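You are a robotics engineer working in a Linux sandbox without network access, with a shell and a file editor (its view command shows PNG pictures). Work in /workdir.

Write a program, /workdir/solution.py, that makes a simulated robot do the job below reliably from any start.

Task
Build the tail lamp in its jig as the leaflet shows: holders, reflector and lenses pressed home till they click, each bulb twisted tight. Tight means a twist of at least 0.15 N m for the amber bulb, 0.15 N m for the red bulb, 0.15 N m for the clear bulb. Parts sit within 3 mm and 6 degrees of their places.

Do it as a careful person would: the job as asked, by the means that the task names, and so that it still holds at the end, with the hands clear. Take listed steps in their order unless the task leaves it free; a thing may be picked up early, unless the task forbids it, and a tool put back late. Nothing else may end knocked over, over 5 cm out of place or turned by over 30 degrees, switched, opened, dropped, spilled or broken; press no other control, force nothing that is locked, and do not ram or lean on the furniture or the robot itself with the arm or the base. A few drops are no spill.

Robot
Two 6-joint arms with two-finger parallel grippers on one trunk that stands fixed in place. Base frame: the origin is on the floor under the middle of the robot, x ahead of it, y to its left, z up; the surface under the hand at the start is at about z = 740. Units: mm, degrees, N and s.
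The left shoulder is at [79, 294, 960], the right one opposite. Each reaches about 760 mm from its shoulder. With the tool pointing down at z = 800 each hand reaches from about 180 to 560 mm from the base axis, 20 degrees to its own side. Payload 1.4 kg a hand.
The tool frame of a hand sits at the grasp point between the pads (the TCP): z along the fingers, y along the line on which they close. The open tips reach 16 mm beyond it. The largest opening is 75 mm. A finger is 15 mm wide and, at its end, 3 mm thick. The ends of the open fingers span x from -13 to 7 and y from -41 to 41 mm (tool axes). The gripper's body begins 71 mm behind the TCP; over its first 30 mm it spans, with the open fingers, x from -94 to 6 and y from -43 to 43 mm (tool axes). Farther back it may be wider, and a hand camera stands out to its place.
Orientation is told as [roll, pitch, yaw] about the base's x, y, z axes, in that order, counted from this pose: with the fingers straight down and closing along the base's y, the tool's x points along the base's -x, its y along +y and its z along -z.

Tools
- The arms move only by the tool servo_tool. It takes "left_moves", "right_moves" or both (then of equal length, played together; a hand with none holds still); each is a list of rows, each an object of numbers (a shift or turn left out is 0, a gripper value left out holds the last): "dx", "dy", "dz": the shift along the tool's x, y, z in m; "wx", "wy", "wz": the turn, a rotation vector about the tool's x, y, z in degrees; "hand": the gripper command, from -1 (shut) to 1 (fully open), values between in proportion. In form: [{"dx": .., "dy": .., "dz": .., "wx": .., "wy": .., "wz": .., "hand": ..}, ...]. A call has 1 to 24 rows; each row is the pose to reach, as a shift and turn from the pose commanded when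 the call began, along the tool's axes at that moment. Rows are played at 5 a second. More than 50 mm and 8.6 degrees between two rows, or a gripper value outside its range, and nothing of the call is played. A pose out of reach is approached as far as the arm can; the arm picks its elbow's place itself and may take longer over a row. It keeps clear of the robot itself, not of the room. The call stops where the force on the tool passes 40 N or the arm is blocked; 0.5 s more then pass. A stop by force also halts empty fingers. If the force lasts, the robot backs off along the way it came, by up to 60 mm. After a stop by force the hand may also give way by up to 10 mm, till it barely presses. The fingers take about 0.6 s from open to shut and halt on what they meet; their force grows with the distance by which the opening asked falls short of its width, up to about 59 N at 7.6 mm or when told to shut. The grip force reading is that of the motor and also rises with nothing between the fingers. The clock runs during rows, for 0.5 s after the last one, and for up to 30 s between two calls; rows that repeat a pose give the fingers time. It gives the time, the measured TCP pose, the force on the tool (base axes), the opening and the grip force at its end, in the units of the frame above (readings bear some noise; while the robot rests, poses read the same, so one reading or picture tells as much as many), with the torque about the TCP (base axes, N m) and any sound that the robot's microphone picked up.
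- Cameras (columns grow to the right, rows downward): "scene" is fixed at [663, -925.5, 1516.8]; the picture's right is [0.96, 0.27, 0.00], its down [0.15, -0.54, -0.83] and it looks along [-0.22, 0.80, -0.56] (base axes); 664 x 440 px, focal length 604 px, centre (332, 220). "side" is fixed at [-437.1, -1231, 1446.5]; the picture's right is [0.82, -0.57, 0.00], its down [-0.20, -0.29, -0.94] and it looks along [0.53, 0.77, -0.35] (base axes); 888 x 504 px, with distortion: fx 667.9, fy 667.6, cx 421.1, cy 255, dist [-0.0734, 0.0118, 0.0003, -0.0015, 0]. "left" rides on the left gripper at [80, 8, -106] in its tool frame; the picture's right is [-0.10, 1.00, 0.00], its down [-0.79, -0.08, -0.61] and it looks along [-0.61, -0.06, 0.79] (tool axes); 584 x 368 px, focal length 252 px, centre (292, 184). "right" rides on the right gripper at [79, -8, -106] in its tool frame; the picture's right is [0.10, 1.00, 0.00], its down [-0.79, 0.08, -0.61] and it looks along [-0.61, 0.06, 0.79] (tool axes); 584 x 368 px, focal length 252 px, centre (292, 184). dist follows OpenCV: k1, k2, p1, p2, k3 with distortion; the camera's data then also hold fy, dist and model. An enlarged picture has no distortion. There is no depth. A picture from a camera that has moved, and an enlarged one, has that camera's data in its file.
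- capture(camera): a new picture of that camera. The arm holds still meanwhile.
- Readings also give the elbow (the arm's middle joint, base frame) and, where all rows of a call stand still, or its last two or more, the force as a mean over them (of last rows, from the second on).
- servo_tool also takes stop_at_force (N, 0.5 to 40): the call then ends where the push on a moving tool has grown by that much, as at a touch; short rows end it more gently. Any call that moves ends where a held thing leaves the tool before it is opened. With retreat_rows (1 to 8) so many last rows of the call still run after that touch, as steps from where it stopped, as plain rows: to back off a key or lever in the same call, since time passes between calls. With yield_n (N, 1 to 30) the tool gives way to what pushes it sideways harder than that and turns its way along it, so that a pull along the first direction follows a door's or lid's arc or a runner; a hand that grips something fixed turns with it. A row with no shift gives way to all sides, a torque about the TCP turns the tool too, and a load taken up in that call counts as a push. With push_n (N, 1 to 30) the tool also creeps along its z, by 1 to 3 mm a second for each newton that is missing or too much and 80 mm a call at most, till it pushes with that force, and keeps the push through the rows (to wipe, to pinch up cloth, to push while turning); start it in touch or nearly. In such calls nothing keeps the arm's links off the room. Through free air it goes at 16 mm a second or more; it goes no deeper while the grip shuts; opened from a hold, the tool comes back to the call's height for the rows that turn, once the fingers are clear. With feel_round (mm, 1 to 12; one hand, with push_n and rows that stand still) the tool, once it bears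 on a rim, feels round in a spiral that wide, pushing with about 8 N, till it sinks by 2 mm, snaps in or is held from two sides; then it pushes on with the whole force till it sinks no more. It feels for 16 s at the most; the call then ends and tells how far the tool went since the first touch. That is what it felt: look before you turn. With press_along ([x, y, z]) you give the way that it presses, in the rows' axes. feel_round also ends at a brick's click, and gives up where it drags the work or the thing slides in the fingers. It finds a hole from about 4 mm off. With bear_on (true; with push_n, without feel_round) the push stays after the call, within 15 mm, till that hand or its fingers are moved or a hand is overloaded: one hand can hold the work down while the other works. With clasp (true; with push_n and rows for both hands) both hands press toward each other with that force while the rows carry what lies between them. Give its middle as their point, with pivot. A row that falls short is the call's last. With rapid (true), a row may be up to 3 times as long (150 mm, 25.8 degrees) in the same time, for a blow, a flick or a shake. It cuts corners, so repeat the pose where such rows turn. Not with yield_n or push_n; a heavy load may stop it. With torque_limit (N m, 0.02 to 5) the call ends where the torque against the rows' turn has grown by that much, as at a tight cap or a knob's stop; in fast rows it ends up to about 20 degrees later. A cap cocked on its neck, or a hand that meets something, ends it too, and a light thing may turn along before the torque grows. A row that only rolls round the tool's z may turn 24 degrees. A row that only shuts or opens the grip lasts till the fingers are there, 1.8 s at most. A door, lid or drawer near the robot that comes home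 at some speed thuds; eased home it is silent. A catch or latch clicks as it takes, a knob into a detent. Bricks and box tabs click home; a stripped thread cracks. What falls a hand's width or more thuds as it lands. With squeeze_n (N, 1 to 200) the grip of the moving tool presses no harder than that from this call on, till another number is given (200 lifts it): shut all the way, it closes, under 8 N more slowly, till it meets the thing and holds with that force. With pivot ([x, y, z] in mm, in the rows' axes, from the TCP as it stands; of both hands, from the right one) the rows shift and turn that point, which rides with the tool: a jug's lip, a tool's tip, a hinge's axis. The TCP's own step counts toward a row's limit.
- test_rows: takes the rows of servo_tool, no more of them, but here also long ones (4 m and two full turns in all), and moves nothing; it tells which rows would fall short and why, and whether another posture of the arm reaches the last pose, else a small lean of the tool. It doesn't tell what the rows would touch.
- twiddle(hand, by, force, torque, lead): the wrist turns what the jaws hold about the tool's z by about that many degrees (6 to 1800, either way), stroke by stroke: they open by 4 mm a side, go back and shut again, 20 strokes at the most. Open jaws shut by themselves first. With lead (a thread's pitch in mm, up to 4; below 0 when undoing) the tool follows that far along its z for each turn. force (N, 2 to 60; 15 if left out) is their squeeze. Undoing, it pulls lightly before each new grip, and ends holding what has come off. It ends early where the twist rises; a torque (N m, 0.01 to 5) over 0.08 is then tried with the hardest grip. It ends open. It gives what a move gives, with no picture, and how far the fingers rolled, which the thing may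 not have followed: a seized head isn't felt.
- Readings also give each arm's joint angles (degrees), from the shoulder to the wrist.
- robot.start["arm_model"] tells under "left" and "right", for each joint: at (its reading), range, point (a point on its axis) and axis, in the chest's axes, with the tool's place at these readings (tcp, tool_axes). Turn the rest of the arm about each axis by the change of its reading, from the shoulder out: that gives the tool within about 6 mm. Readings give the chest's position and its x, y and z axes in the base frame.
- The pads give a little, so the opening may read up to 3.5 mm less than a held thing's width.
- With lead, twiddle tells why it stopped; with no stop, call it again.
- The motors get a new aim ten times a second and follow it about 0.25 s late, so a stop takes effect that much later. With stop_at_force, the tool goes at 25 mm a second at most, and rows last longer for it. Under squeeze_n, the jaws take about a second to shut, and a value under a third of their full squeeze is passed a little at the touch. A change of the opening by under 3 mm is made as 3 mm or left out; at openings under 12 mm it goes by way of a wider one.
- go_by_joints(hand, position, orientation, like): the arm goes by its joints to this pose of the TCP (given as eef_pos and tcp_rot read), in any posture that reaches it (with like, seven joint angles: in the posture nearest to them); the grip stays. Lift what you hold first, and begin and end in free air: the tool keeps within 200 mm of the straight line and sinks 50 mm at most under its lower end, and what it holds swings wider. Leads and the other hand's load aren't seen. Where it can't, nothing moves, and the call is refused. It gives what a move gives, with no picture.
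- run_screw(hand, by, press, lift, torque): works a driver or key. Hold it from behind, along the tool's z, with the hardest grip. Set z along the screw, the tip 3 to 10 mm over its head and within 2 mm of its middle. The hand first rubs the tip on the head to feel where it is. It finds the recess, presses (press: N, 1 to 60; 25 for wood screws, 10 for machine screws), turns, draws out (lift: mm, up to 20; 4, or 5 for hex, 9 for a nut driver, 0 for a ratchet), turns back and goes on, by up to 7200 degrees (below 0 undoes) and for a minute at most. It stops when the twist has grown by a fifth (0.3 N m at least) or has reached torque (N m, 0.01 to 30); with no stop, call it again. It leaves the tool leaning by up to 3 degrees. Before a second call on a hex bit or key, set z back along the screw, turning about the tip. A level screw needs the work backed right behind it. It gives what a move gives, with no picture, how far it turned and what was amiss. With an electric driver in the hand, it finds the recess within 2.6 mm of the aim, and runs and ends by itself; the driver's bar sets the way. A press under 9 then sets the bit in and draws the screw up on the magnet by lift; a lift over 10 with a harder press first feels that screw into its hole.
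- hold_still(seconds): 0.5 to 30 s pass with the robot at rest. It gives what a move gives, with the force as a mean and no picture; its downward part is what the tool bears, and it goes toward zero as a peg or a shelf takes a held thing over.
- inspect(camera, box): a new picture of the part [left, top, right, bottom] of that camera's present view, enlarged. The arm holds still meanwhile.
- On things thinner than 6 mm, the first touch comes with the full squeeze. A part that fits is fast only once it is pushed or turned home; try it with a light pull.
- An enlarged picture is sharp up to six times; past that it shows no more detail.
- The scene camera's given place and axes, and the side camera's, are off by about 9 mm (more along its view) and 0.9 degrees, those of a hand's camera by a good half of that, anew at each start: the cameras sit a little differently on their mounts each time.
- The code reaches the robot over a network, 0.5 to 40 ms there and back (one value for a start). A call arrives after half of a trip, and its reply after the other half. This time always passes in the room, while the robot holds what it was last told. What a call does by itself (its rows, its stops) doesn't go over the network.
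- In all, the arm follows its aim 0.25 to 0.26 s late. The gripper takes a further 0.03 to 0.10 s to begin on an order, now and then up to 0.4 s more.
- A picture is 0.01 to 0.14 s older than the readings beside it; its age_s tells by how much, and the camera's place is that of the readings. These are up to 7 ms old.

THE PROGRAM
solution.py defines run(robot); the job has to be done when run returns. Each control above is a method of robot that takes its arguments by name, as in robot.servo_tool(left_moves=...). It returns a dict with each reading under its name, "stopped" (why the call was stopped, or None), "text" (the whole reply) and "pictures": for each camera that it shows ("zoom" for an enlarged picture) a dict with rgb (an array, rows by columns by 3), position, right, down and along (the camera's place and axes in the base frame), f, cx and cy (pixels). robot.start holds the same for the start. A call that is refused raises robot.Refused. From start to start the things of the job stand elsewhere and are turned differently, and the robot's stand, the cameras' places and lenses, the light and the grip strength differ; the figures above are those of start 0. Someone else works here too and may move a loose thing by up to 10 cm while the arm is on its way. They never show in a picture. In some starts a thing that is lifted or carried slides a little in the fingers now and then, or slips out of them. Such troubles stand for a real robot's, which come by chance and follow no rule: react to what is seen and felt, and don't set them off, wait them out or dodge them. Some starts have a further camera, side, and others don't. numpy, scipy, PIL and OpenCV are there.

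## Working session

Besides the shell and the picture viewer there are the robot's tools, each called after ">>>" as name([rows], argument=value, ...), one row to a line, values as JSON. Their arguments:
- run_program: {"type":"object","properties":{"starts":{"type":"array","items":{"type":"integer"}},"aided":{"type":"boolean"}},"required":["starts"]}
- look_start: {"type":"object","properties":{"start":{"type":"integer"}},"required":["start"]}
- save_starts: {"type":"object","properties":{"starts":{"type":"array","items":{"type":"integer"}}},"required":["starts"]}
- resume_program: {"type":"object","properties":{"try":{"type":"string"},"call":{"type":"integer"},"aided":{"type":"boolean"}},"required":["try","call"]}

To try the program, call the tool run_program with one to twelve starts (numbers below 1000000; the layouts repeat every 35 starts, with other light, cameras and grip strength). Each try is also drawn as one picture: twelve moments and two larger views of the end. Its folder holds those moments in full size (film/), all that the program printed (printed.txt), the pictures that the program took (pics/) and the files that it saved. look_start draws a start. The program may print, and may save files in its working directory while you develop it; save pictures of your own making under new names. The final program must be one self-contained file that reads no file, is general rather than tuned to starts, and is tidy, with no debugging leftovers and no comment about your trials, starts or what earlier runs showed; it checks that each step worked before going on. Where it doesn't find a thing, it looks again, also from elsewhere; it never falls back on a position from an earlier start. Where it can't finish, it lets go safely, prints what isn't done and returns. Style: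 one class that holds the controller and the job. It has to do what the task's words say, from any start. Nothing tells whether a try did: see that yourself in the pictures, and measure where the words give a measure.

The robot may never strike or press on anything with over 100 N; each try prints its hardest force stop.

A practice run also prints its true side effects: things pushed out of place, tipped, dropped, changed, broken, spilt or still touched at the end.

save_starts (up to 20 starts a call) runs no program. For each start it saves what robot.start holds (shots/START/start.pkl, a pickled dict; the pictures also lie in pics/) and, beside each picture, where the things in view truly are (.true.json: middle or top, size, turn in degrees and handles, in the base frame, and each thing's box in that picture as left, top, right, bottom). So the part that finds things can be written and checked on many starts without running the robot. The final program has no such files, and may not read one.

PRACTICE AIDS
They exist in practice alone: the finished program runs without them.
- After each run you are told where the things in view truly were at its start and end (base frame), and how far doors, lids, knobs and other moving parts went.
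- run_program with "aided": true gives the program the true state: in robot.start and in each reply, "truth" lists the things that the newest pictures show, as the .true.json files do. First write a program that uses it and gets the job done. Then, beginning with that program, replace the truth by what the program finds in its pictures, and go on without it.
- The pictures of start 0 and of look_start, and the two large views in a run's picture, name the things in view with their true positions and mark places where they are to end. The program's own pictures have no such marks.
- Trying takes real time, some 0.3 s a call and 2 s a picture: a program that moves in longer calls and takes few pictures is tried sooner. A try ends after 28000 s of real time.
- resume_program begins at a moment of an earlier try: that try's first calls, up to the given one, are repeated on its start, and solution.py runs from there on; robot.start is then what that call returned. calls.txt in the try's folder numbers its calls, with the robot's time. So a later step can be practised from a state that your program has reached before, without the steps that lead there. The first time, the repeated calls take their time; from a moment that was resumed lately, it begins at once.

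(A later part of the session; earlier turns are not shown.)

```bash
cd /workdir && cat src/30_sight.py src/40_room.py
```

```text
    # ------------------------------------------------------------ finding things

    def colour_map(self, view, colour):
        """How surely each pixel has a colour, from 0 to 1."""
        if not view.colours:
            log = np.log((view.smooth + 5) / self.tint[view.hand]).astype(np.float32)
            view.colours[None] = (log[..., 0] - log[..., 1], log[..., 2] - log[..., 1], log.mean(2))
        if colour not in view.colours:
            inside = [np.minimum(value - low, high - value) / soft + .5
                      for value, (low, high), soft in zip(view.colours[None], COLOURS[colour], (.04, .04, .25))]
            view.colours[colour] = np.clip(np.minimum.reduce(inside), 0, 1)
        return view.colours[colour]

    def balance(self, view):
        """Takes the bench top's colour from a picture that shows mostly the bench."""
        seen = view.smooth[~view.mask] + 5
        seen = seen[seen.sum(1) > np.percentile(seen.sum(1), 35)]
        self.tint[view.hand] = np.median(seen, axis=0)
        view.colours.clear()

    def known(self, *but):
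        return [t for t in self.things.values()
                if t.T is not None and all(t is not other for other in but + tuple(self.held.values()))]

    def support(self, thing, spot):
        """The height of what a thing at this spot stands on."""
        height = BENCH_Z
        if thing.kind not in ("jig", "board", "leaflet"):
            for other in self.known(thing):
                if other.kind in ("jig", "board", "housing"):
                    base = other.shape.solids[0].corners
                    if (np.abs(apply(inv(other.T), np.r_[spot[:2], other.T[2, 3]])[:2]) < base.max(0)[:2]).all():
                        height = max(height, apply(other.T, base)[:, 2].max())
        return height

    def blind(self, view, thing):
        """The pixels that tell nothing about a thing: the hand, other things and all but the bench."""
        out = view.mask.copy()
        if thing is not self.jig:
            out |= ~covered(view, self.jig.T, [(x, y, z) for x in np.linspace(*BENCH_X, 25)
                                               for y in np.linspace(*BENCH_Y, 25) for z in (-JIG_TOP, 30)])
        for other in self.known(thing):
            if other.kind == "leaflet":
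                out |= grown(covered(view, other.T, other.shape.edges[:, :3]), int(view.f / 40))
            elif apply(inv(view.T) @ other.T, other.corners)[:, 2].min() > 20:
                for colour, area in painted(view, other, other.T).items():
                    if colour not in ("brown", "wood", "black") or alike(colour, thing.colour):
                        out |= grown(area, int(1.5 + view.f / 250))
        return out

    def blobs(self, view, thing, blind):
        """Patches of a thing's colour as (promise, pixel), the likeliest first."""
        found = ((self.colour_map(view, thing.colour) > .5) & ~blind).astype(np.uint8)
        found = cv2.morphologyEx(found, cv2.MORPH_OPEN, np.ones((3, 3), np.uint8))
        found = cv2.morphologyEx(found, cv2.MORPH_CLOSE, np.ones((5, 5), np.uint8))
        _, _, stats, centres = cv2.connectedComponentsWithStats(found)
        out = []
        for k in np.argsort(-stats[1:, cv2.CC_STAT_AREA])[:10] + 1:
            spot = on_plane(view, centres[k], BENCH_Z + thing.rests[0][2, 3] + thing.middle[2])
            outline = pixels(view, shift(*spot[:2], BENCH_Z) @ thing.rests[0], thing.corners)
            ratio = stats[k, cv2.CC_STAT_AREA] / max(cv2.contourArea(cv2.convexHull(outline.astype(np.float32))), 1)
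            distance = norm(spot - view.T[:3, 3])
            if ratio > .1 and distance < 900:
                out.append((min(ratio / .7, 1, 1.5 / ratio) / (distance + 300), centres[k]))
        return sorted(out, key=lambda blob: -blob[0])

    def match(self, view, thing, pixel, blind, again=2):
        """The few resting poses near a pixel that cover a thing's colours best."""
        height = apply(thing.rests[0], thing.middle)[2]
        floor = self.support(thing, on_plane(view, pixel, BENCH_Z + 5 + height))
        spot = on_plane(view, pixel, floor + height)
        scale = 24 * apply(inv(view.T), spot)[2] / (thing.radius * view.f)
        warp = np.c_[scale * np.eye(2), 56 - scale * np.asarray(pixel)]
        small = Record(T=view.T, f=view.f * scale, centre=(view.centre - pixel) * scale + 38, size=np.array([76, 76]))
        evidence, tried = {}, []
        for colour in {p.colour for p in thing.shape.patches} & set(COLOURS):
            vote = ((2 * self.colour_map(view, colour) - .9) * ~blind).astype(np.float32)
            evidence[colour] = cv2.warpAffine(cv2.GaussianBlur(vote, (0, 0), max(.4 / scale, .3)), warp, (112, 112))
        for r, rest in enumerate(thing.rests):
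            upright = abs(rest[2, 2]) > .9
            span = 360 if not upright else 360 / thing.symmetry if thing.symmetry else 1
            for yaw in np.arange(0, span, 15 if thing.radius < 60 else 6):
                T = shift(*spot[:2], floor) @ turn(2, yaw) @ rest
                score = sum(cv2.matchTemplate(evidence[colour], area.astype(np.float32), cv2.TM_CCORR)
                            for colour, area in painted(small, thing, T).items() if colour in evidence)
                _, best, _, corner = cv2.minMaxLoc(score)
                moved = on_plane(view, pixel + (np.array(corner) - 18) / scale, spot[2])
                tried.append((best, r, shift(*(moved - spot)) @ T))
        tried.sort(key=lambda entry: -entry[0])
        chosen = [tried[0][1:]]
        for score, r, T in tried:
            same = [other for k, other in chosen if k == r]
            if score > .75 * tried[0][0] and len(same) < 3 and all(self.apart(thing, T, U)[1] > 40 for U in same):
                chosen.append((r, T))
        better = pixels(view, chosen[0][1], thing.middle)
        if again and norm(better - pixel) * scale > (2 if thing.radius > 60 else 8):
            return self.match(view, thing, better, blind, again - 1)
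        return [T for _, T in chosen]

    @staticmethod
    def apart(thing, A, B):
        """The distance and the angle between two poses of a thing, but for turns that don't show."""
        distance = norm(apply(A, thing.middle) - apply(B, thing.middle))
        if not thing.symmetry:
            return distance, angle_between(A[:3, 2], B[:3, 2])
        return distance, min(norm(between(A @ turn(2, 360 * k / thing.symmetry), B)[3:])
                             for k in range(thing.symmetry))

    @staticmethod
    def spread(thing, T, across, up, tilt, yaw):
        """The covariance of a thing's pose from deviations of its middle in the base's axes."""
        J = carried(pose(thing.middle, T[:3, :3].T))
        return J @ np.diag(np.square([across, across, up, tilt, tilt, yaw])) @ J.T

    def agreement(self, view, thing, T, blind):
        """How well the colours agree with a thing at T, from 0 to 1, and how much of it shows."""
        X = apply(inv(view.T) @ T, thing.corners)
        outline = project(view, X).astype(np.float32)
        size = max(cv2.contourArea(cv2.convexHull(outline)), 1)
        rim = int(np.sqrt(size) / 7) + 2
        low, high = np.clip([outline.min(0) - rim, outline.max(0) + rim + 1], 0, view.size).astype(int)
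        if X[:, 2].min() < 20 or (high - low).min() < 4:
            return 0., 0.
        window = np.s_[low[1]:high[1], low[0]:high[0]]
        areas = painted(Record(T=view.T, f=view.f, centre=view.centre - low, size=high - low), thing, T)
        whole, open_ = np.logical_or.reduce(list(areas.values())), ~blind[window]
        right = sum((self.colour_map(view, colour)[window] if colour in COLOURS else area)[area & open_].sum()
                    for colour, area in areas.items())
        spilt = self.colour_map(view, thing.colour)[window][grown(whole, rim) & ~grown(whole, 1) & open_].sum()
        shown = (whole & open_).sum()
        return right / (shown + spilt + 1), min(shown / size, 1.)

    def settle(self, view, thing, T, slack=1.):
        """Fits a thing that rests at about T."""
        depth = max(apply(inv(view.T) @ T, thing.middle)[2], 50)
        T = shift(z=self.support(thing, apply(T, thing.middle)) - apply(T, thing.corners)[:, 2].min()) @ T
        return fit_edges(view, thing.shape, T, self.spread(thing, T, 15, slack, slack, 15),
                         max(thing.radius / 14, 3.5) * view.f / depth, view.mask)

    def find(self, thing, views, near=None, slack=1., tries=5):
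        """The fit of a thing that agrees best with these views, if need be within 120 mm of a pose."""
        blinds, fits = [self.blind(view, thing) for view in views], []
        spot = None if near is None else apply(near, thing.middle)
        blobs = [(promise, k, pixel) for k, view in enumerate(views)
                 for promise, pixel in self.blobs(view, thing, blinds[k])
                 if near is None or norm(on_plane(view, pixel, spot[2]) - spot) < 120 + thing.radius]
        guesses = [(k, T) for _, k, pixel in sorted(blobs, key=lambda blob: -blob[0])[:tries]
                   for T in self.match(views[k], thing, pixel, blinds[k])]
        for k, T in guesses + [(0, near)] * (near is not None):
            fit = self.settle(views[k], thing, T, slack)
            if fit:
                colour, shown = np.array([self.agreement(v, thing, fit.T, b) for v, b in zip(views, blinds)]).T
                fit.colour, fit.view = colour @ shown / max(shown.sum(), .7), views[k]
                fit.quality = fit.colour * fit.found
                fits.append(fit)
        return max(fits, key=lambda fit: fit.quality * np.sqrt(fit.hits.sum()), default=None)

    def find_leaflet(self, views):
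        """Finds the leaflet's lower edge, beyond the jig, in a plan of the bench made from the views."""
        leaflet, edge = self.things["leaflet"], np.inf
        slope = leaflet.corners[:, 2].max() / leaflet.corners[:, 1].max()
        x, y = np.meshgrid(np.arange(-480, 481, 4.), np.arange(20, 441, 4.))
        strip = np.full((17, 121), -1, np.float32)
        strip[9:, 8:-8] = 1
        frames = [self.jig.T @ shift(z=-JIG_TOP) @ turn(2, yaw) for yaw in range(-24, 25, 2)]
        for _ in range(2):
            tried = []
            for frame in frames:
                votes = np.zeros(x.shape, np.float32)
                for view in views:
                    X = apply(inv(view.T) @ frame, np.stack([x, y, slope * np.clip(y - edge, 0, 40)], -1))
                    vote = ((2 * self.colour_map(view, "white") - 1) * ~view.mask).astype(np.float32)
                    votes += cv2.remap(vote, project(view, X).astype(np.float32), None, cv2.INTER_LINEAR) * (X[..., 2] > 50)
                _, score, _, (i, j) = cv2.minMaxLoc(cv2.matchTemplate(np.clip(votes, -1, 1), strip, cv2.TM_CCORR))
                tried.append((score, x[0, i + 60], y[j + 9, 0] - 2, frame))
            score, middle, edge, frame = max(tried, key=lambda entry: entry[0])
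            frames = [frame]
        if score > .35 * strip.size:
            leaflet.T = frame @ shift(middle, edge)

    # ------------------------------------------------------------ calibration

    def sight_fingers(self, view):
        """Notes where the camera sees its own fingers."""
        hand = view.hand
        tool, J = view.T @ inv(camera_mount(hand)), carried(camera_mount(hand))
        cov, nothing = J @ np.diag(np.square(MOUNT_SPREAD)) @ J.T, np.zeros_like(view.mask)
        starts = [view.T @ shift(x, y, z) @ inv(camera_mount(hand))
                  for x in (-5, 5) for y in (-5, 5) for z in (-10, 0, 10)]
        fits = [fit_edges(view, finger_shape(view.width), tool, cov, view.f / 22, nothing, T) for T in starts]
        fit = max(filter(None, fits), key=lambda fit: fit.found, default=None)
        if fit and fit.found > .5:
            self.note(view, fit, (.6, .6, .6, .5, .5, .5), False)

    def note(self, view, fit, noise, of_jig):
        """Keeps a sighting of the jig or the fingers for the calibration."""
        cov = inv(fit.information + 1e-6 * np.eye(6)) + np.diag(np.square(noise))
        self.sightings.append(Record(hand=view.hand, joints=view.joints, seen=inv(view.T) @ fit.T, of_jig=of_jig,
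                                     weight=np.linalg.cholesky(inv(cov)).T))
        self.calibrate()
        self.place_view(view)

    def calibrate(self):
        """Solves for both arms' joint offsets and shifts, their cameras' seats and the jig's place."""
        def arm(hand, x):
            """Fifteen unknowns make an arm; it is nearly true at a usual pose before its shoulder."""
            shoulder = self.shoulder[hand]
            usual = pose(shoulder + (280, 0, -100), DOWN)
            bent = arm_links(hand, shoulder, arm_joints(hand, shoulder, usual) + x[..., :6])[0]
            return x[..., :6], x[..., 12:] + (usual - bent)[..., :3, 3], camera_mount(hand) @ step(x[..., 6:12])

        def jig_at(x):
            return shift(z=BENCH_Z + JIG_TOP) @ step(x[..., [0, 1, 0, 0, 0, 2]] * (1, 1, 0, 0, 0, 1))

        def misses(X):
            out = [X[:, :30] / np.tile(np.r_[JOINT_SPREAD, MOUNT_SPREAD, 3, 3, 3], 2), (X[:, 30:] - x[30:]) / 200]
            for k, hand in enumerate(SIDE):
                joints, offset, mount = arm(hand, X[:, 15 * k:15 * k + 15])
                for s in (s for s in self.sightings if s.hand == hand):
                    tool = arm_links(hand, self.shoulder[hand] + offset, s.joints + joints)[0]
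                    miss = between(mount @ s.seen, inv(tool) @ jig_at(X[:, 30:]) if s.of_jig else np.eye(4)) @ s.weight.T
                    out.append(miss / (1 + miss[0] @ miss[0] / 40) ** .5)
            return np.hstack(out)

        jig = np.eye(4) if self.jig.T is None else self.jig.T
        x = np.r_[self.solved, jig[:2, 3], np.degrees(np.arctan2(jig[1, 0], jig[0, 0]))]
        for _ in range(20):
            m = misses(x + np.vstack([np.zeros(33), 1e-4 * np.eye(33)]))
            change = np.linalg.lstsq((m[1:] - m[0]).T / 1e-4, -m[0], rcond=None)[0]
            x = x + change
            if np.abs(change).max() < .02:
                break
        self.solved = x[:30]
        for k, hand in enumerate(SIDE):
            self.joint_offset[hand], self.arm_offset[hand], self.mount[hand] = arm(hand, x[15 * k:15 * k + 15])
        if self.jig.T is not None:
            self.jig.T = jig_at(x[30:])

    # ------------------------------------------------------------ keeping clear

    def relief(self, *but, floor=0):
        """Height maps of the bench and all that stands on it, by how many mm they are widened."""
        heights = np.full(MAP_CELLS, BENCH_Z + floor, np.float32)
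        for thing in self.known(*but):
            for body in thing.shape.solids:
                corners = apply(thing.T, body.corners)
                cells = (corners[:, :2] - MAP_CORNER) / CELL
                area = np.zeros(MAP_CELLS, np.uint8)
                fill(area, cells[:, ::-1] - .5)
                i, j = np.nonzero(area)
                top = corners[:, 2].max()
                if thing.kind == "leaflet":
                    depth = apply(inv(thing.T), np.c_[(np.c_[i, j] + .5) * CELL + MAP_CORNER, i * 0 + BENCH_Z])[:, 1]
                    top = BENCH_Z + (top - BENCH_Z) * ramp(depth, -8, body.corners[:, 1].max() - 8)
                heights[i, j] = np.maximum(heights[i, j], top)
        if self.jig.T is not None:
            heights[:, int((self.jig.T[1, 3] - BENCH_X[0] - MAP_CORNER[1]) / CELL):] = 2000
        return {by: cv2.dilate(heights, cv2.getStructuringElement(cv2.MORPH_ELLIPSE, (by + 1, by + 1)))
                for by in (0, 2, 4, 8, 16)}

    @staticmethod
    def above(heights, points):
        """The least height of each set of points over a height map."""
        return (points[..., 2] - under(heights, points)).min(-1)

    def body_room(self, hand, T, width, relief):
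        """How far the gripper's body and the wrist stay above the things and off the other arm."""
        points = hand_points(width)
        P = self.bulk(hand, T, points[points[:, 2] < -30])
        parked = np.maximum(np.maximum(SIDE[hand] * P[..., 1] + 230, P[..., 0] - 400), 940 - P[..., 2]).min(-1)
        return np.minimum(self.above(relief[16], P), parked)

    def path_room(self, hand, T, relief):
        """How far the hand and what it holds stay above the things at the tool poses T."""
        room = np.minimum(self.body_room(hand, T, self.width(hand), relief) - 8,
                          self.above(relief[8], apply(T, hand_points(self.width(hand)))))
        thing = self.held[hand]
        if thing:
            room = np.minimum(room, self.above(relief[8], apply(T @ thing.grip, thing.shape.edges[::7, :3])))
        return room

    def ways(self, hand, goal, floor):
        """Paths to a tool pose: first the clear ones, from the lowest up, then the less clear ones."""
        start, relief, others = self.aim(hand), self.relief(floor=floor), []
        needed = min(5, self.margin(hand, np.array([start, goal])).min() - .5)
        for pull in (0, 60, -50, 130):
            for level in (0, 80, 95, 110, 130, 170, 230):
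                ends = []
                for T in (start, goal):
                    inward = unit(np.r_[self.shoulder[hand][:2] - T[:2, 3], 0])
                    lifted = shift(*pull * inward[:2], max(BENCH_Z + level - T[2, 3], abs(pull) / 3)) @ T
                    ends += [lifted if self.margin(hand, lifted) > needed or not pull else shift(z=lifted[2, 3] - T[2, 3]) @ T]
                path = np.concatenate([ends[:1], self.joint_path(hand, *ends)])
                fine = np.array(subdivide(path[0], path, 12, 4))
                merit = min(self.path_room(hand, fine, relief).min() - 14, 0) + 5 * min(self.margin(hand, fine).min() - needed, 0)
                path = [B for A, B in zip([start, *path], [*path, goal]) if norm(between(A, B)) > .05] or [goal]
                if merit == 0:
                    yield path
                else:
                    others.append((merit - len(others) / 10, path))
        yield from (path for _, path in sorted(others, key=lambda way: -way[0])[:5])

    def travel(self, hand, goal, opening=None, rest=1):
        """Brings the tool to a pose, with the other arm parked.  Tells whether it got there.

        Where the robot can follow none of the paths, it goes half way and tries anew from there."""
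        other, opening = "right" if hand == "left" else "left", None if self.held[hand] else opening
        if norm(self.aim(other)[:3, 3] - self.parking(other)[:3, 3]) > 60 and norm(between(goal, self.parking(hand))) > 1:
            self.travel(other, self.parking(other), rest=0)
        for floor in (LENS_TOP - 10, LENS_TOP + 25, LENS_TOP + 25):
            whole, again = tee(islice(self.ways(hand, goal, floor), 8))
            halves = (path[:len(path) // 2] for path in again if len(path) > 5)
            path = next((path for path in chain(whole, halves) if self.in_reach(hand, path)), None)
            if not path:
                break
            arrives = norm(between(path[-1], goal)) < 1
            if not self.play(hand, path, opening, rest if arrives else 2):
                if arrives:
                    return True
                self.take_stock(hand)
            if self.held[hand] and not self.still_holds(hand):
                return False
        self.failed += [goal] * 3
        return False

    def parking(self, hand):
        return pose(self.shoulder[hand] + (205, 30 * SIDE[hand], 35), about(1, -9) @ DOWN)

    def look(self, hand, point, distance, points=None, yaw=None, pitch=0, roll=0, opening=None):
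        """Looks at a point from as near the wished side as can be reached."""
        radial = np.degrees(np.arctan2(*(point - self.shoulder[hand])[1::-1]))
        yaw = radial if yaw is None else yaw
        options = [(abs(dy) / 30 + abs(dp) / 15 + dd / 40 + abs(roll - r) / 15,
                    self.viewpoint(hand, point, distance + dd, yaw + dy, pitch + dp, r))
                   for dy in range(-90, 91, 15) for dp in range(-45, 31, 15) for dd in (0, 35, 80, 140, 220)
                   for r in {roll, 0}]
        T = np.array([T for _, T in options])
        margin = self.margin(hand, T)
        cost = (np.array([c for c, _ in options]) + 2 * np.maximum(6 - margin, 0) + 20 * ramp(margin, 3, 0)
                + np.maximum(22 - self.path_room(hand, T, self.relief(floor=LENS_TOP - 10)), 0))
        any(self.travel(hand, T[k], opening, 2) for k in cost.argsort()[:12:4])
        return self.picture(hand, points)
```

```bash
cd /workdir && cat src/45_plan.py src/50_survey.py
```

```text
    # ------------------------------------------------------------ planning

    def tool_costs(self, hand, T, width, relief):
        """How awkward it is to come down to the tool poses T with the jaws round so wide a thing."""
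        cost = np.full(T.shape[:-2], 99.)
        fit = (T[..., 2, 2] < -.42) & (np.abs(T[..., 2, 1]) < .3)
        margin = np.minimum(self.margin(hand, T[fit]), self.margin(hand, shift(z=HOVER) @ T[fit]))
        fit[fit] = margin > -1
        T, margin, opening = T[fit], margin[margin > -1], min(width + 2 * JAW_GAP, FULL_OPEN)
        if len(T):
            points = hand_points(opening)
            fingers, body = apply(T, points[points[:, 2] > -30]), apply(T, points[points[:, 2] < -30])
            cost[fit] = (2 * ramp(margin, 16, 4) + 20 * ramp(margin, 4, -1)
                         + (angle_between(T[:, :3, 2], (0, 0, -1)) / 30) ** 2 + 15 * np.abs(T[:, 2, 1])
                         + sum(weight * ramp(self.above(relief[by], fingers), 1, -4)
                               for by, weight in ((0, 25), (2, 6), (4, 2), (8, 1)))
                         + 25 * ramp(self.above(relief[4], body), 6, -4)
                         + 6 * ramp(self.body_room(hand, T, opening, relief), 14, -20)
                         + sum(3 * (norm(T[:, :2, 3] - F[:2, 3], axis=1) < 25) * ramp(norm(T[:, :3, :3] - F[:3, :3], axis=(1, 2)), 1.2, 0)
                               for F in self.failed))
        return cost

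    def grasp_costs(self, thing, places, relief):
        """For each place of a thing and each pair of hand and grasp, the least cost and its tool pose."""
        costs, poses = [], []
        for hand in SIDE:
            for grasp in thing.grasps:
                T = places[:, None] @ grasp.poses
                cost = self.tool_costs(hand, T, grasp.width, relief) + grasp.cost
                costs.append(cost.min(1))
                poses.append(T[np.arange(len(T)), cost.argmin(1)])
        return np.stack(costs, 1), np.stack(poses, 1)

    def free_places(self, thing, relief):
        """Resting poses of a thing on the open bench, each well apart from the other things."""
        x, y = np.meshgrid(np.arange(250, 621, 15.), self.jig.T[1, 3] + np.arange(-330, 331, 15.))
        spots = np.c_[x.ravel(), y.ravel(), np.full(x.size, BENCH_Z)]
        clear = cv2.distanceTransform((relief[0] < BENCH_Z + 1).astype(np.uint8), cv2.DIST_L2, 5) * CELL
        for spot in self.taken:
            spots = spots[norm(spots - spot, axis=1) > 45]
        turns = np.concatenate([turn(2, np.arange(0, 360 / thing.symmetry if thing.symmetry else 1, 15)
                                     if rest[2, 2] > .9 else np.arange(0, 360, 20)) @ rest for rest in thing.rests[:2]])
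        places = pose(spots)[:, None] @ turns
        room = under(clear, apply(places, thing.shape.edges[::len(thing.shape.edges) // 60, :3])).min(-1)
        merit = np.minimum(room.max(1), 60) - norm(spots[:, :2] - (400, 0), axis=1) / 15
        chosen = []
        while len(chosen) < 9 and merit.max() > -15:
            k = merit.argmax()
            chosen.append(places[k][room[k] > min(22, room[k].max() - 4)])
            merit[norm(spots - spots[k], axis=1) < 75] = -99
        return np.concatenate(chosen)

    def plan(self, thing):
        """The next move of a thing on the easiest way to its seat; a thing in the way goes aside.

        A thing that is hard to take may be taken askew, which the closing jaws put right, and set down nearer."""
        relief, ways = self.relief(thing), [(hand, grasp) for hand in SIDE for grasp in thing.grasps]
        skews = FITS[thing.kind].skew * np.array([0, -.5, .5, -1, 1])
        lies = askew(thing, thing.grasps[0].point, skews)
        takes, tools = self.grasp_costs(thing, lies, relief)
        takes += np.where(skews, 6 + np.abs(skews) / 4, 0)[:, None]
        if self.holder_of(thing):
            takes[:] = [0 if self.held[hand] is thing and grasp is thing.grasp else 999 for hand, grasp in ways]
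        seat = self.seat(thing)
        (seating,), (seat_tools,) = self.grasp_costs(thing, seat[None], self.relief(*self.loose()) if thing.aside else relief)
        seating += [grasp.seating for _, grasp in ways]
        best, lie = (takes[0] + seating).argmin(), 0
        cost, place, release = (takes[0] + seating)[best] + 999 * thing.aside, seat, seat_tools[best]
        if cost > REGRASP + 3:
            places = self.free_places(thing, relief)
            there, poses = self.grasp_costs(thing, places, relief)
            onward = seating
            for _ in range(3):
                by_bench = there + REGRASP + (there + onward).min(1)[:, None]
                onward = np.minimum(seating, by_bench.min(0))
            total = takes.min(0) + by_bench
            k, way = np.unravel_index(total.argmin(), total.shape)
            if total[k, way] < cost:
                best, lie, cost, place, release = way, takes[:, way].argmin(), total[k, way], places[k], poses[k, way]
        hand, grasp = ways[best]
        if cost > HOPELESS and self.holder_of(thing):
            return self.anyhow(thing, places[:, :3, 3])
        if cost > HOPELESS:
            hand = min(SIDE, key=lambda hand: norm(middle_of(thing) - self.shoulder[hand]))
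        grip = inv(grasp.poses[0]) if self.holder_of(thing) else inv(tools[lie, best]) @ lies[lie]
        return Record(hand=hand, grasp=grasp, grip=grip, skew=skews[lie], release=release, cost=cost, final=place is seat)

    def anyhow(self, thing, spots):
        """The move that puts a held thing on the bench as it hangs, where no resting pose can be reached."""
        hand = self.holder_of(thing)
        T = (pose(spots)[:, None] @ pose(axes=about(2, np.arange(-90, 91, 30)) @ DOWN)).reshape(-1, 4, 4)
        T[:, 2, 3] += BENCH_Z - apply(T @ thing.grip, thing.corners)[..., 2].min(1)
        release = T[self.tool_costs(hand, T, thing.width, self.relief()).argmin()]
        return Record(hand=hand, grasp=thing.grasp, grip=thing.grip, release=release, cost=HOPELESS, final=False)

    def holder_of(self, thing):
        """The hand that holds a thing, if any."""
        return next((hand for hand in SIDE if self.held[hand] is thing), None)

    def loose(self):
        return [t for t in self.things.values() if t.grasps and not t.home]

    def seat(self, thing):
        """Where a thing is to end."""
        if thing is self.housing:
            return self.jig.T.copy()
        frame = self.housing.T if self.housing.home else self.jig.T
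        if thing.kind == "reflector":
            return frame @ shift(REFLECTOR_X, 0, DECK)
        colours = HOLDER_COLOURS if thing.kind == "holder" else LAMP_COLOURS
        height = {"holder": DECK - FLANGE, "bulb": DECK - FLANGE + HOLDER_TOP - BORE, "lens": DECK}[thing.kind]
        return frame @ shift(SOCKET_X[colours.index(thing.name.split()[0])], 0, height)

    # ------------------------------------------------------------ the survey

    def jig_sightings(self, hand):
        return sum(s.of_jig and s.hand == hand for s in self.sightings)

    def sight_jig(self, views):
        """Fits the jig in the best of these views and takes that into the calibration."""
        view, T, reach = views[0], self.jig.T, 8
        if self.jig_sightings(view.hand) < 4:
            fit = self.find(self.jig, views, slack=6, tries=3)
            if not fit or fit.quality < .3:
                return False
            view, T, reach = fit.view, fit.T, 5
        fit = fit_edges(view, self.jig.shape, T, self.spread(self.jig, T, 10, 10, 4, 4), reach, view.mask)
        if not fit or fit.found < .55 or fit.count < 100:
            return False
        if self.jig.T is None:
            self.jig.T = fit.T
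        self.note(view, fit, (.4, .4, .4, .15, .15, .15), True)
        return True

    def overlook(self, hand):
        """Views from high above that cover an arm's side of the bench, each time from other places."""
        s, views, aside = SIDE[hand], [], (0, 1, -1)[self.rounds[hand] % 3]
        self.rounds[hand] += 1
        for x, y, yaw in ((270, 330, 0), (440, 330, 0), (440, 80, -15), (290, 20, -15)):
            self.travel(hand, pose((x, s * (y + 40 * aside), 960), about(2, s * (yaw - 15 * aside)) @ DOWN), 0, 2)
            views.append(self.picture(hand))
        return views

    def get_bearings(self, hand):
        """Calibrates an arm and gives its views of the bench."""
        s, views = SIDE[hand], self.overlook(hand)
        self.balance(views[2])
        if not self.sight_jig(views) and self.jig.T is None:
            return views
        for view in views:
            self.place_view(view)
        if self.things["leaflet"].T is None:
            self.find_leaflet(views)
        for distance, yaw, pitch, roll in ((330, 0, 15, 0), (290, 45, 10, 0), (250, 10, -15, 20),
                                           (240, -10, 20, -20), (290, -50, 0, 0), (210, -10, 0, 0)):
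            view = self.look(hand, self.jig.T[:3, 3], distance, None, s * yaw, pitch, s * roll)
            self.sight_jig([view])
            views.append(view)
        return views

    def survey(self):
        """Calibrates both arms and finds all things.  Tells whether it found the jig."""
        views = []
        for hand in SIDE:
            self.sight_fingers(self.make_view(hand, self.robot.start["pictures"][hand], self.width(hand)))
        for hand in 3 * list(SIDE):
            if self.jig_sightings(hand) < 4:
                views += self.get_bearings(hand)
        if self.jig.T is None:
            return False
        for view in views:
            self.place_view(view)
        self.find_leaflet(views)
        for thing in self.things.values():
            if thing.kind not in ("jig", "leaflet"):
                self.accept(thing, self.find(thing, views, slack=2), .1)
        return True

    @staticmethod
    def accept(thing, fit, least):
        """Takes a fit as a thing's pose if it is good enough.

        Turns that don't show are left out, and a thing that all but rests is taken to rest."""
        if not fit or fit.quality < least:
            return False
        axes = fit.T[:3, :3]
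        if not thing.symmetry:
            x, y, z = axes[:, 2]
            axes = about(2, np.degrees(np.arctan2(y, x))) @ about(1, angle_between((x, y, z), (0, 0, 1)))
        up = max((rest[2, :3] for rest in thing.rests), key=lambda up: up @ axes[2])
        thing.leans = angle_between(up, axes[2]) > (3 if thing.grasps else 15)
        level = step(np.r_[0, 0, 0, np.degrees(np.cross(up, axes[2])) * (not thing.leans)])
        thing.T, thing.quality = pose(apply(fit.T, thing.middle), axes) @ level @ shift(*-thing.middle), fit.quality
        if not thing.grasps:
            thing.T[2, 3] = BENCH_Z
        return True

    def surroundings(self, thing, by):
        return middle_of(thing) + (thing.radius + by) * np.vstack([np.eye(3)[:2], -np.eye(3)[:2], (0, 0, .4), (0, 0, -.4)])

    def examine(self, thing, view):
        """The best fit of a thing near its last place, resting or leaning."""
        fit = self.find(thing, [view], thing.T, tries=3)
        if fit and fit.quality < .6:
            leaning = self.find(thing, [view], fit.T, slack=8, tries=2)
            if leaning and leaning.quality > 1.15 * fit.quality:
                return leaning
        return fit

    def locate(self, thing):
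        """Finds a thing and its neighbours in a close look; searches the bench if it has gone.

        A poor fit will do at last, but never on the lamp, where the hand could take something else for it."""
        for attempt in range(6):
            if attempt > 2:
                thing.rests = thing.all_rests
            if thing.T is None and not self.search(thing):
                return False
            hand, spot = self.plan(thing).hand, middle_of(thing)
            radial = np.degrees(np.arctan2(*(spot - self.shoulder[hand])[1::-1]))
            view = self.look(hand, spot, max(185, 2.1 * thing.radius), self.surroundings(thing, 45),
                             radial + (0, 0, 45, -45, 80, -80)[attempt], 10, opening=FULL_OPEN)
            fit = self.examine(thing, view)
            on_lamp = fit and self.support(thing, apply(fit.T, thing.middle)) > BENCH_Z + BOARD_TOP + 5
            if self.accept(thing, fit, .45 if on_lamp else .35 if attempt < 3 else .2):
                if norm(middle_of(thing) - spot) < 35:
                    for other in self.loose():
                        if other is not thing and other.T is not None and norm(middle_of(other) - spot) < 75:
                            self.accept(other, self.find(other, [view], other.T, tries=2), .4)
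                    return True
            elif not self.accept(thing, self.find(thing, [self.picture(hand)], thing.T, slack=2), .15) or attempt == 3:
                thing.T = None if attempt % 2 else thing.T
        return False

    def search(self, thing):
        """Looks over the whole bench for a thing."""
        views = []
        for hand in SIDE:
            views += self.overlook(hand)
            if self.accept(thing, self.find(thing, views, slack=2), .4):
                return True
        return self.accept(thing, self.find(thing, views, slack=4, tries=10), .1)
```

```bash
cd /workdir && cat src/60_handling.py
```

```text
    # ------------------------------------------------------------ handling

    def steer(self, hand, goal, within, opening=None):
        """Moves the tool to a pose near by, and again if it rests too far from it.  Tells whether the way was free."""
        before, stops = self.force(hand), 0
        for _ in range(4):
            stopped = self.play(hand, [goal], opening, 1, 14, stop_at_force=12)
            miss, stops = between(self.tool(hand), goal), stops + bool(stopped)
            if stops > 1 or norm(self.force(hand)) > norm(before) + 8:
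                return False
            if norm(miss[:3]) < within and norm(miss[3:]) < within:
                break
            self.take_stock(hand, bool(stopped))
        return True

    def lower(self, hand, goal, force=10):
        """Goes straight down to a pose, or till something is met twice.  Gives the height that is left."""
        heights = []
        while len(heights) < 4 and self.play(hand, [goal], None, 1, 5, stop_at_force=force):
            heights.append(self.height(hand))
            if len(heights) > 1 and heights[-2] - heights[-1] < 2.5:
                break
        return self.height(hand) - goal[2, 3]

    def rise(self, hand, by, opening=None, stride=25):
        return self.play(hand, [shift(z=by) @ self.aim(hand)], opening, 0, stride)

    def jaws(self, hand, opening, squeeze=200):
        self.play(hand, [], opening, 1, squeeze_n=squeeze)

    def take(self, thing, move, squeeze):
        """Comes down on a thing from right over it and grips it.  Tells whether the hand then holds it."""
        hand, grasp = move.hand, thing.T @ inv(move.grip)
        opening = min(move.grasp.width + 2 * JAW_GAP + abs(move.skew), FULL_OPEN)
        free = self.steer(hand, shift(z=30) @ grasp, 2.5, opening) and self.lower(hand, grasp) < 5
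        if free:
            if norm(between(self.tool(hand), grasp)[:3]) > 2.5 and self.force(hand)[2] < 5:
                self.take_stock(hand)
                self.steer(hand, grasp, 2.5)
            self.jaws(hand, 0, squeeze)
        if not free or not -6 < self.width(hand) - move.grasp.width < 3:
            self.jaws(hand, opening)
            self.rise(hand, HOVER)
            self.failed.append(grasp)
            return False
        grip = inv(self.tool(hand)) @ thing.T
        thing.grip = thing.anchor = shift(y=-apply(grip, move.grasp.point)[1]) @ grip
        thing.width, thing.grasp, thing.balked, self.held[hand] = self.width(hand), move.grasp, 0, thing
        return True

    def pick(self, thing, move):
        """Picks up a thing that has just been located, if it is still there."""
        hand, expected, point = move.hand, thing.T, thing.grasps[0].point
        if not self.travel(hand, shift(z=HOVER) @ askew(thing, point, move.skew) @ inv(move.grip), FULL_OPEN, 2):
            return False
        view = self.picture(hand, self.surroundings(thing, 22))
        fit = self.refit(view, thing, expected, self.spread(thing, expected, 2.5, 1.5, 2 if thing.leans else .7, 2))
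        if (not fit or fit.quality < .45 * min(thing.quality, .6)
                or self.apart(thing, fit.T, expected)[0] > (8 if fit.quality < .6 else 15)):
            return False
        thing.T = self.untwisted(thing, fit.T, expected)
        thing.T = askew(thing, point, move.skew)
        if not self.take(thing, move, FIRM if thing.kind == "bulb" else SQUEEZE):
            return False
        self.rise(hand, HOVER)
        return self.still_holds(hand)

    @staticmethod
    def untwisted(thing, T, like):
        """The pose T with such turns about its z as don't show, so as to be most like another."""
        D = inv(T) @ like
        spin = np.degrees(np.arctan2(D[1, 0] - D[0, 1], D[0, 0] + D[1, 1]))
        return T @ turn(2, round(spin * thing.symmetry / 360) * 360 / thing.symmetry if thing.symmetry else spin)

    def refit(self, view, thing, T, cov, starts=3):
        """Fits a thing that is expected at T with a covariance, by the edges that nothing hides."""
        points, eye, held = apply(T, thing.shape.edges[:, :3]), view.T[:3, 3], self.held[view.hand]
        others = [(t, t.T) for t in self.known(thing, *getattr(thing, "members", ()))
                  if t.kind not in ("jig", "board", "leaflet")
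                  and norm(middle_of(t) - apply(T, thing.middle)) < t.radius + thing.radius + 50]
        if held and held is not thing:
            others.append((held, view.T @ inv(self.mount[view.hand]) @ held.grip))
        shows, covers = np.ones(len(points), bool), view.mask.copy()
        for other, place in others:
            bears = other.kind == "housing" and other is not held
            shows &= ~hidden(apply(inv(place), eye), apply(inv(place), points), other.shape.solids, .4 if bears else -1.5)
            if not bears:
                covers |= covered(view, place, other.corners)
        shape = Record(edges=thing.shape.edges[shows], solids=thing.shape.solids)
        fits = [fit_edges(view, shape, T, cov, 2 * sharpness(view), view.mask, start)
                for start in likely_poses(view, shape, T, cov, view.mask, starts)]
        fit = max(filter(None, fits), key=lambda fit: fit.merit, default=None)
        if fit:
            fit.colour, fit.shown = self.agreement(view, thing, fit.T, covers)
            fit.quality = fit.colour * fit.found
        return fit

    def still_holds(self, hand):
        """Whether the jaws are still round the thing; if not, notes where it was lost."""
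        thing = self.held[hand]
        if thing and self.width(hand) < thing.width - 8:
            thing.T, self.held[hand] = self.tool(hand) @ thing.grip, None
            thing.T[2, 3], thing.rests = BENCH_Z + 10, thing.all_rests
        return self.held[hand] is not None

    def fit_grip(self, view, grip, deviations, starts=1):
        """Fits the held thing near a grip, from which it may deviate about the pads' middle."""
        thing, tool = self.held[view.hand], view.T @ inv(self.mount[view.hand])
        J = carried(inv(grip) @ shift(*PAD))
        fit = self.refit(view, thing, tool @ grip, J @ np.diag(np.square(deviations)) @ J.T, starts)
        if not fit:
            return Record(grip=grip, found=0, score=0)
        fit.grip = inv(tool) @ self.untwisted(thing, fit.T, tool @ grip)
        fit.score = max(fit.hits.sum() - .6 * (~fit.hits).sum(), 0) * (.5 + fit.colour)
        return fit

    def check_grip(self, view):
        """Sees how the held thing sits between the fingers: about as it was gripped, or else slid or swung.

        That it has slid must show against a second background too."""
        hand, thing = view.hand, self.held[view.hand]
        free, swing = (5, .7) if thing.kind == "bulb" else (1.2, 2)
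        little, much = (1.2, .6, 1.2, free / 3, swing, free / 3), (3, .6, 3, free, 5, free)
        firm = self.fit_grip(view, thing.anchor, little, 2)
        thing.grip = firm.grip
        if firm.found > .85:
            return
        swings = [(0, y, 0) for y in range(-48, 49, 12)]
        swings += [(x, y, 0) for x in (-14, 14) for y in (-14, 0, 14) if thing.kind == "bulb"]
        loose = max((self.fit_grip(view, shift(*PAD) @ step((0, 0, 0, *spin)) @ shift(*-PAD) @ thing.anchor, much)
                     for spin in swings), key=lambda fit: fit.score)
        if loose.found > .65 and loose.score > 1.25 * firm.score:
            here = self.aim(hand)
            self.play(hand, [shift(z=30) @ here], None, 2)
            view = self.picture(hand, apply(self.tool(hand) @ loose.grip, thing.corners), 2.2)
            firm, loose = self.fit_grip(view, thing.anchor, little, 2), self.fit_grip(view, loose.grip, little, 2)
            if loose.found > .65 and loose.score > 1.15 * firm.score:
                thing.grip = thing.anchor = loose.grip
                thing.grasp = min(thing.grasps, key=lambda grasp: norm(between(grasp.poses, inv(thing.grip)), axis=1).min())
            else:
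                self.steer(hand, here, 3)

    def upright(self, hand, place):
        """The tool's pose, as near to the present one as may be, that brings the held thing to a place."""
        thing = self.held[hand]
        return self.untwisted(thing, place, self.aim(hand) @ thing.grip) @ inv(thing.grip)

    def let_go(self, hand, gap=JAW_GAP):
        """Opens the jaws by a gap a side and draws the hand off."""
        thing = self.held[hand]
        thing.T, self.held[hand] = self.tool(hand) @ thing.grip, None
        self.jaws(hand, min(thing.width + 2 * gap + 1, FULL_OPEN))
        self.rise(hand, HOVER - 15)

    def set_down(self, thing, move):
        """Puts the held thing on the bench; keeps it if it has swung or something seems to stand there."""
        hand, place = move.hand, move.release @ move.grip
        if not self.travel(hand, shift(z=HOVER) @ move.release, rest=2) or not self.still_holds(hand):
            return
        self.check_grip(self.picture(hand, apply(self.tool(hand) @ thing.grip, thing.corners), 1.6))
        goal = self.upright(hand, place)
        if angle_between(goal[:3, 2], move.release[:3, 2]) > 14:
            if thing.balked < 2:
                thing.balked += 1
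                return
            goal = shift(z=BENCH_Z - apply(move.release @ thing.grip, thing.corners)[:, 2].min()) @ move.release
        self.steer(hand, shift(z=14) @ goal, 4)
        if self.lower(hand, shift(z=-3) @ goal, 7) > 10 and thing.balked < 2:
            thing.balked += 1
            self.taken.append(np.r_[apply(place, thing.middle)[:2], BENCH_Z])
            self.rise(hand, HOVER)
        elif self.still_holds(hand):
            self.ease(hand)
            self.let_go(hand)
            thing.aside = False

    def bear(self, hand, T, load):
        """Bears down with a load at the height that the tool has got to."""
        return self.play(hand, [shift(z=self.height(hand) - FLEX * load - T[2, 3]) @ T], None, 1, load=load)

    def ease(self, hand):
        """Takes the load off the hand, so that it stays where it is when the jaws open."""
        start = self.aim(hand)
        for load in (0, -3, -6):
            if self.force(hand)[2] > 4:
                self.bear(hand, start, load)
```

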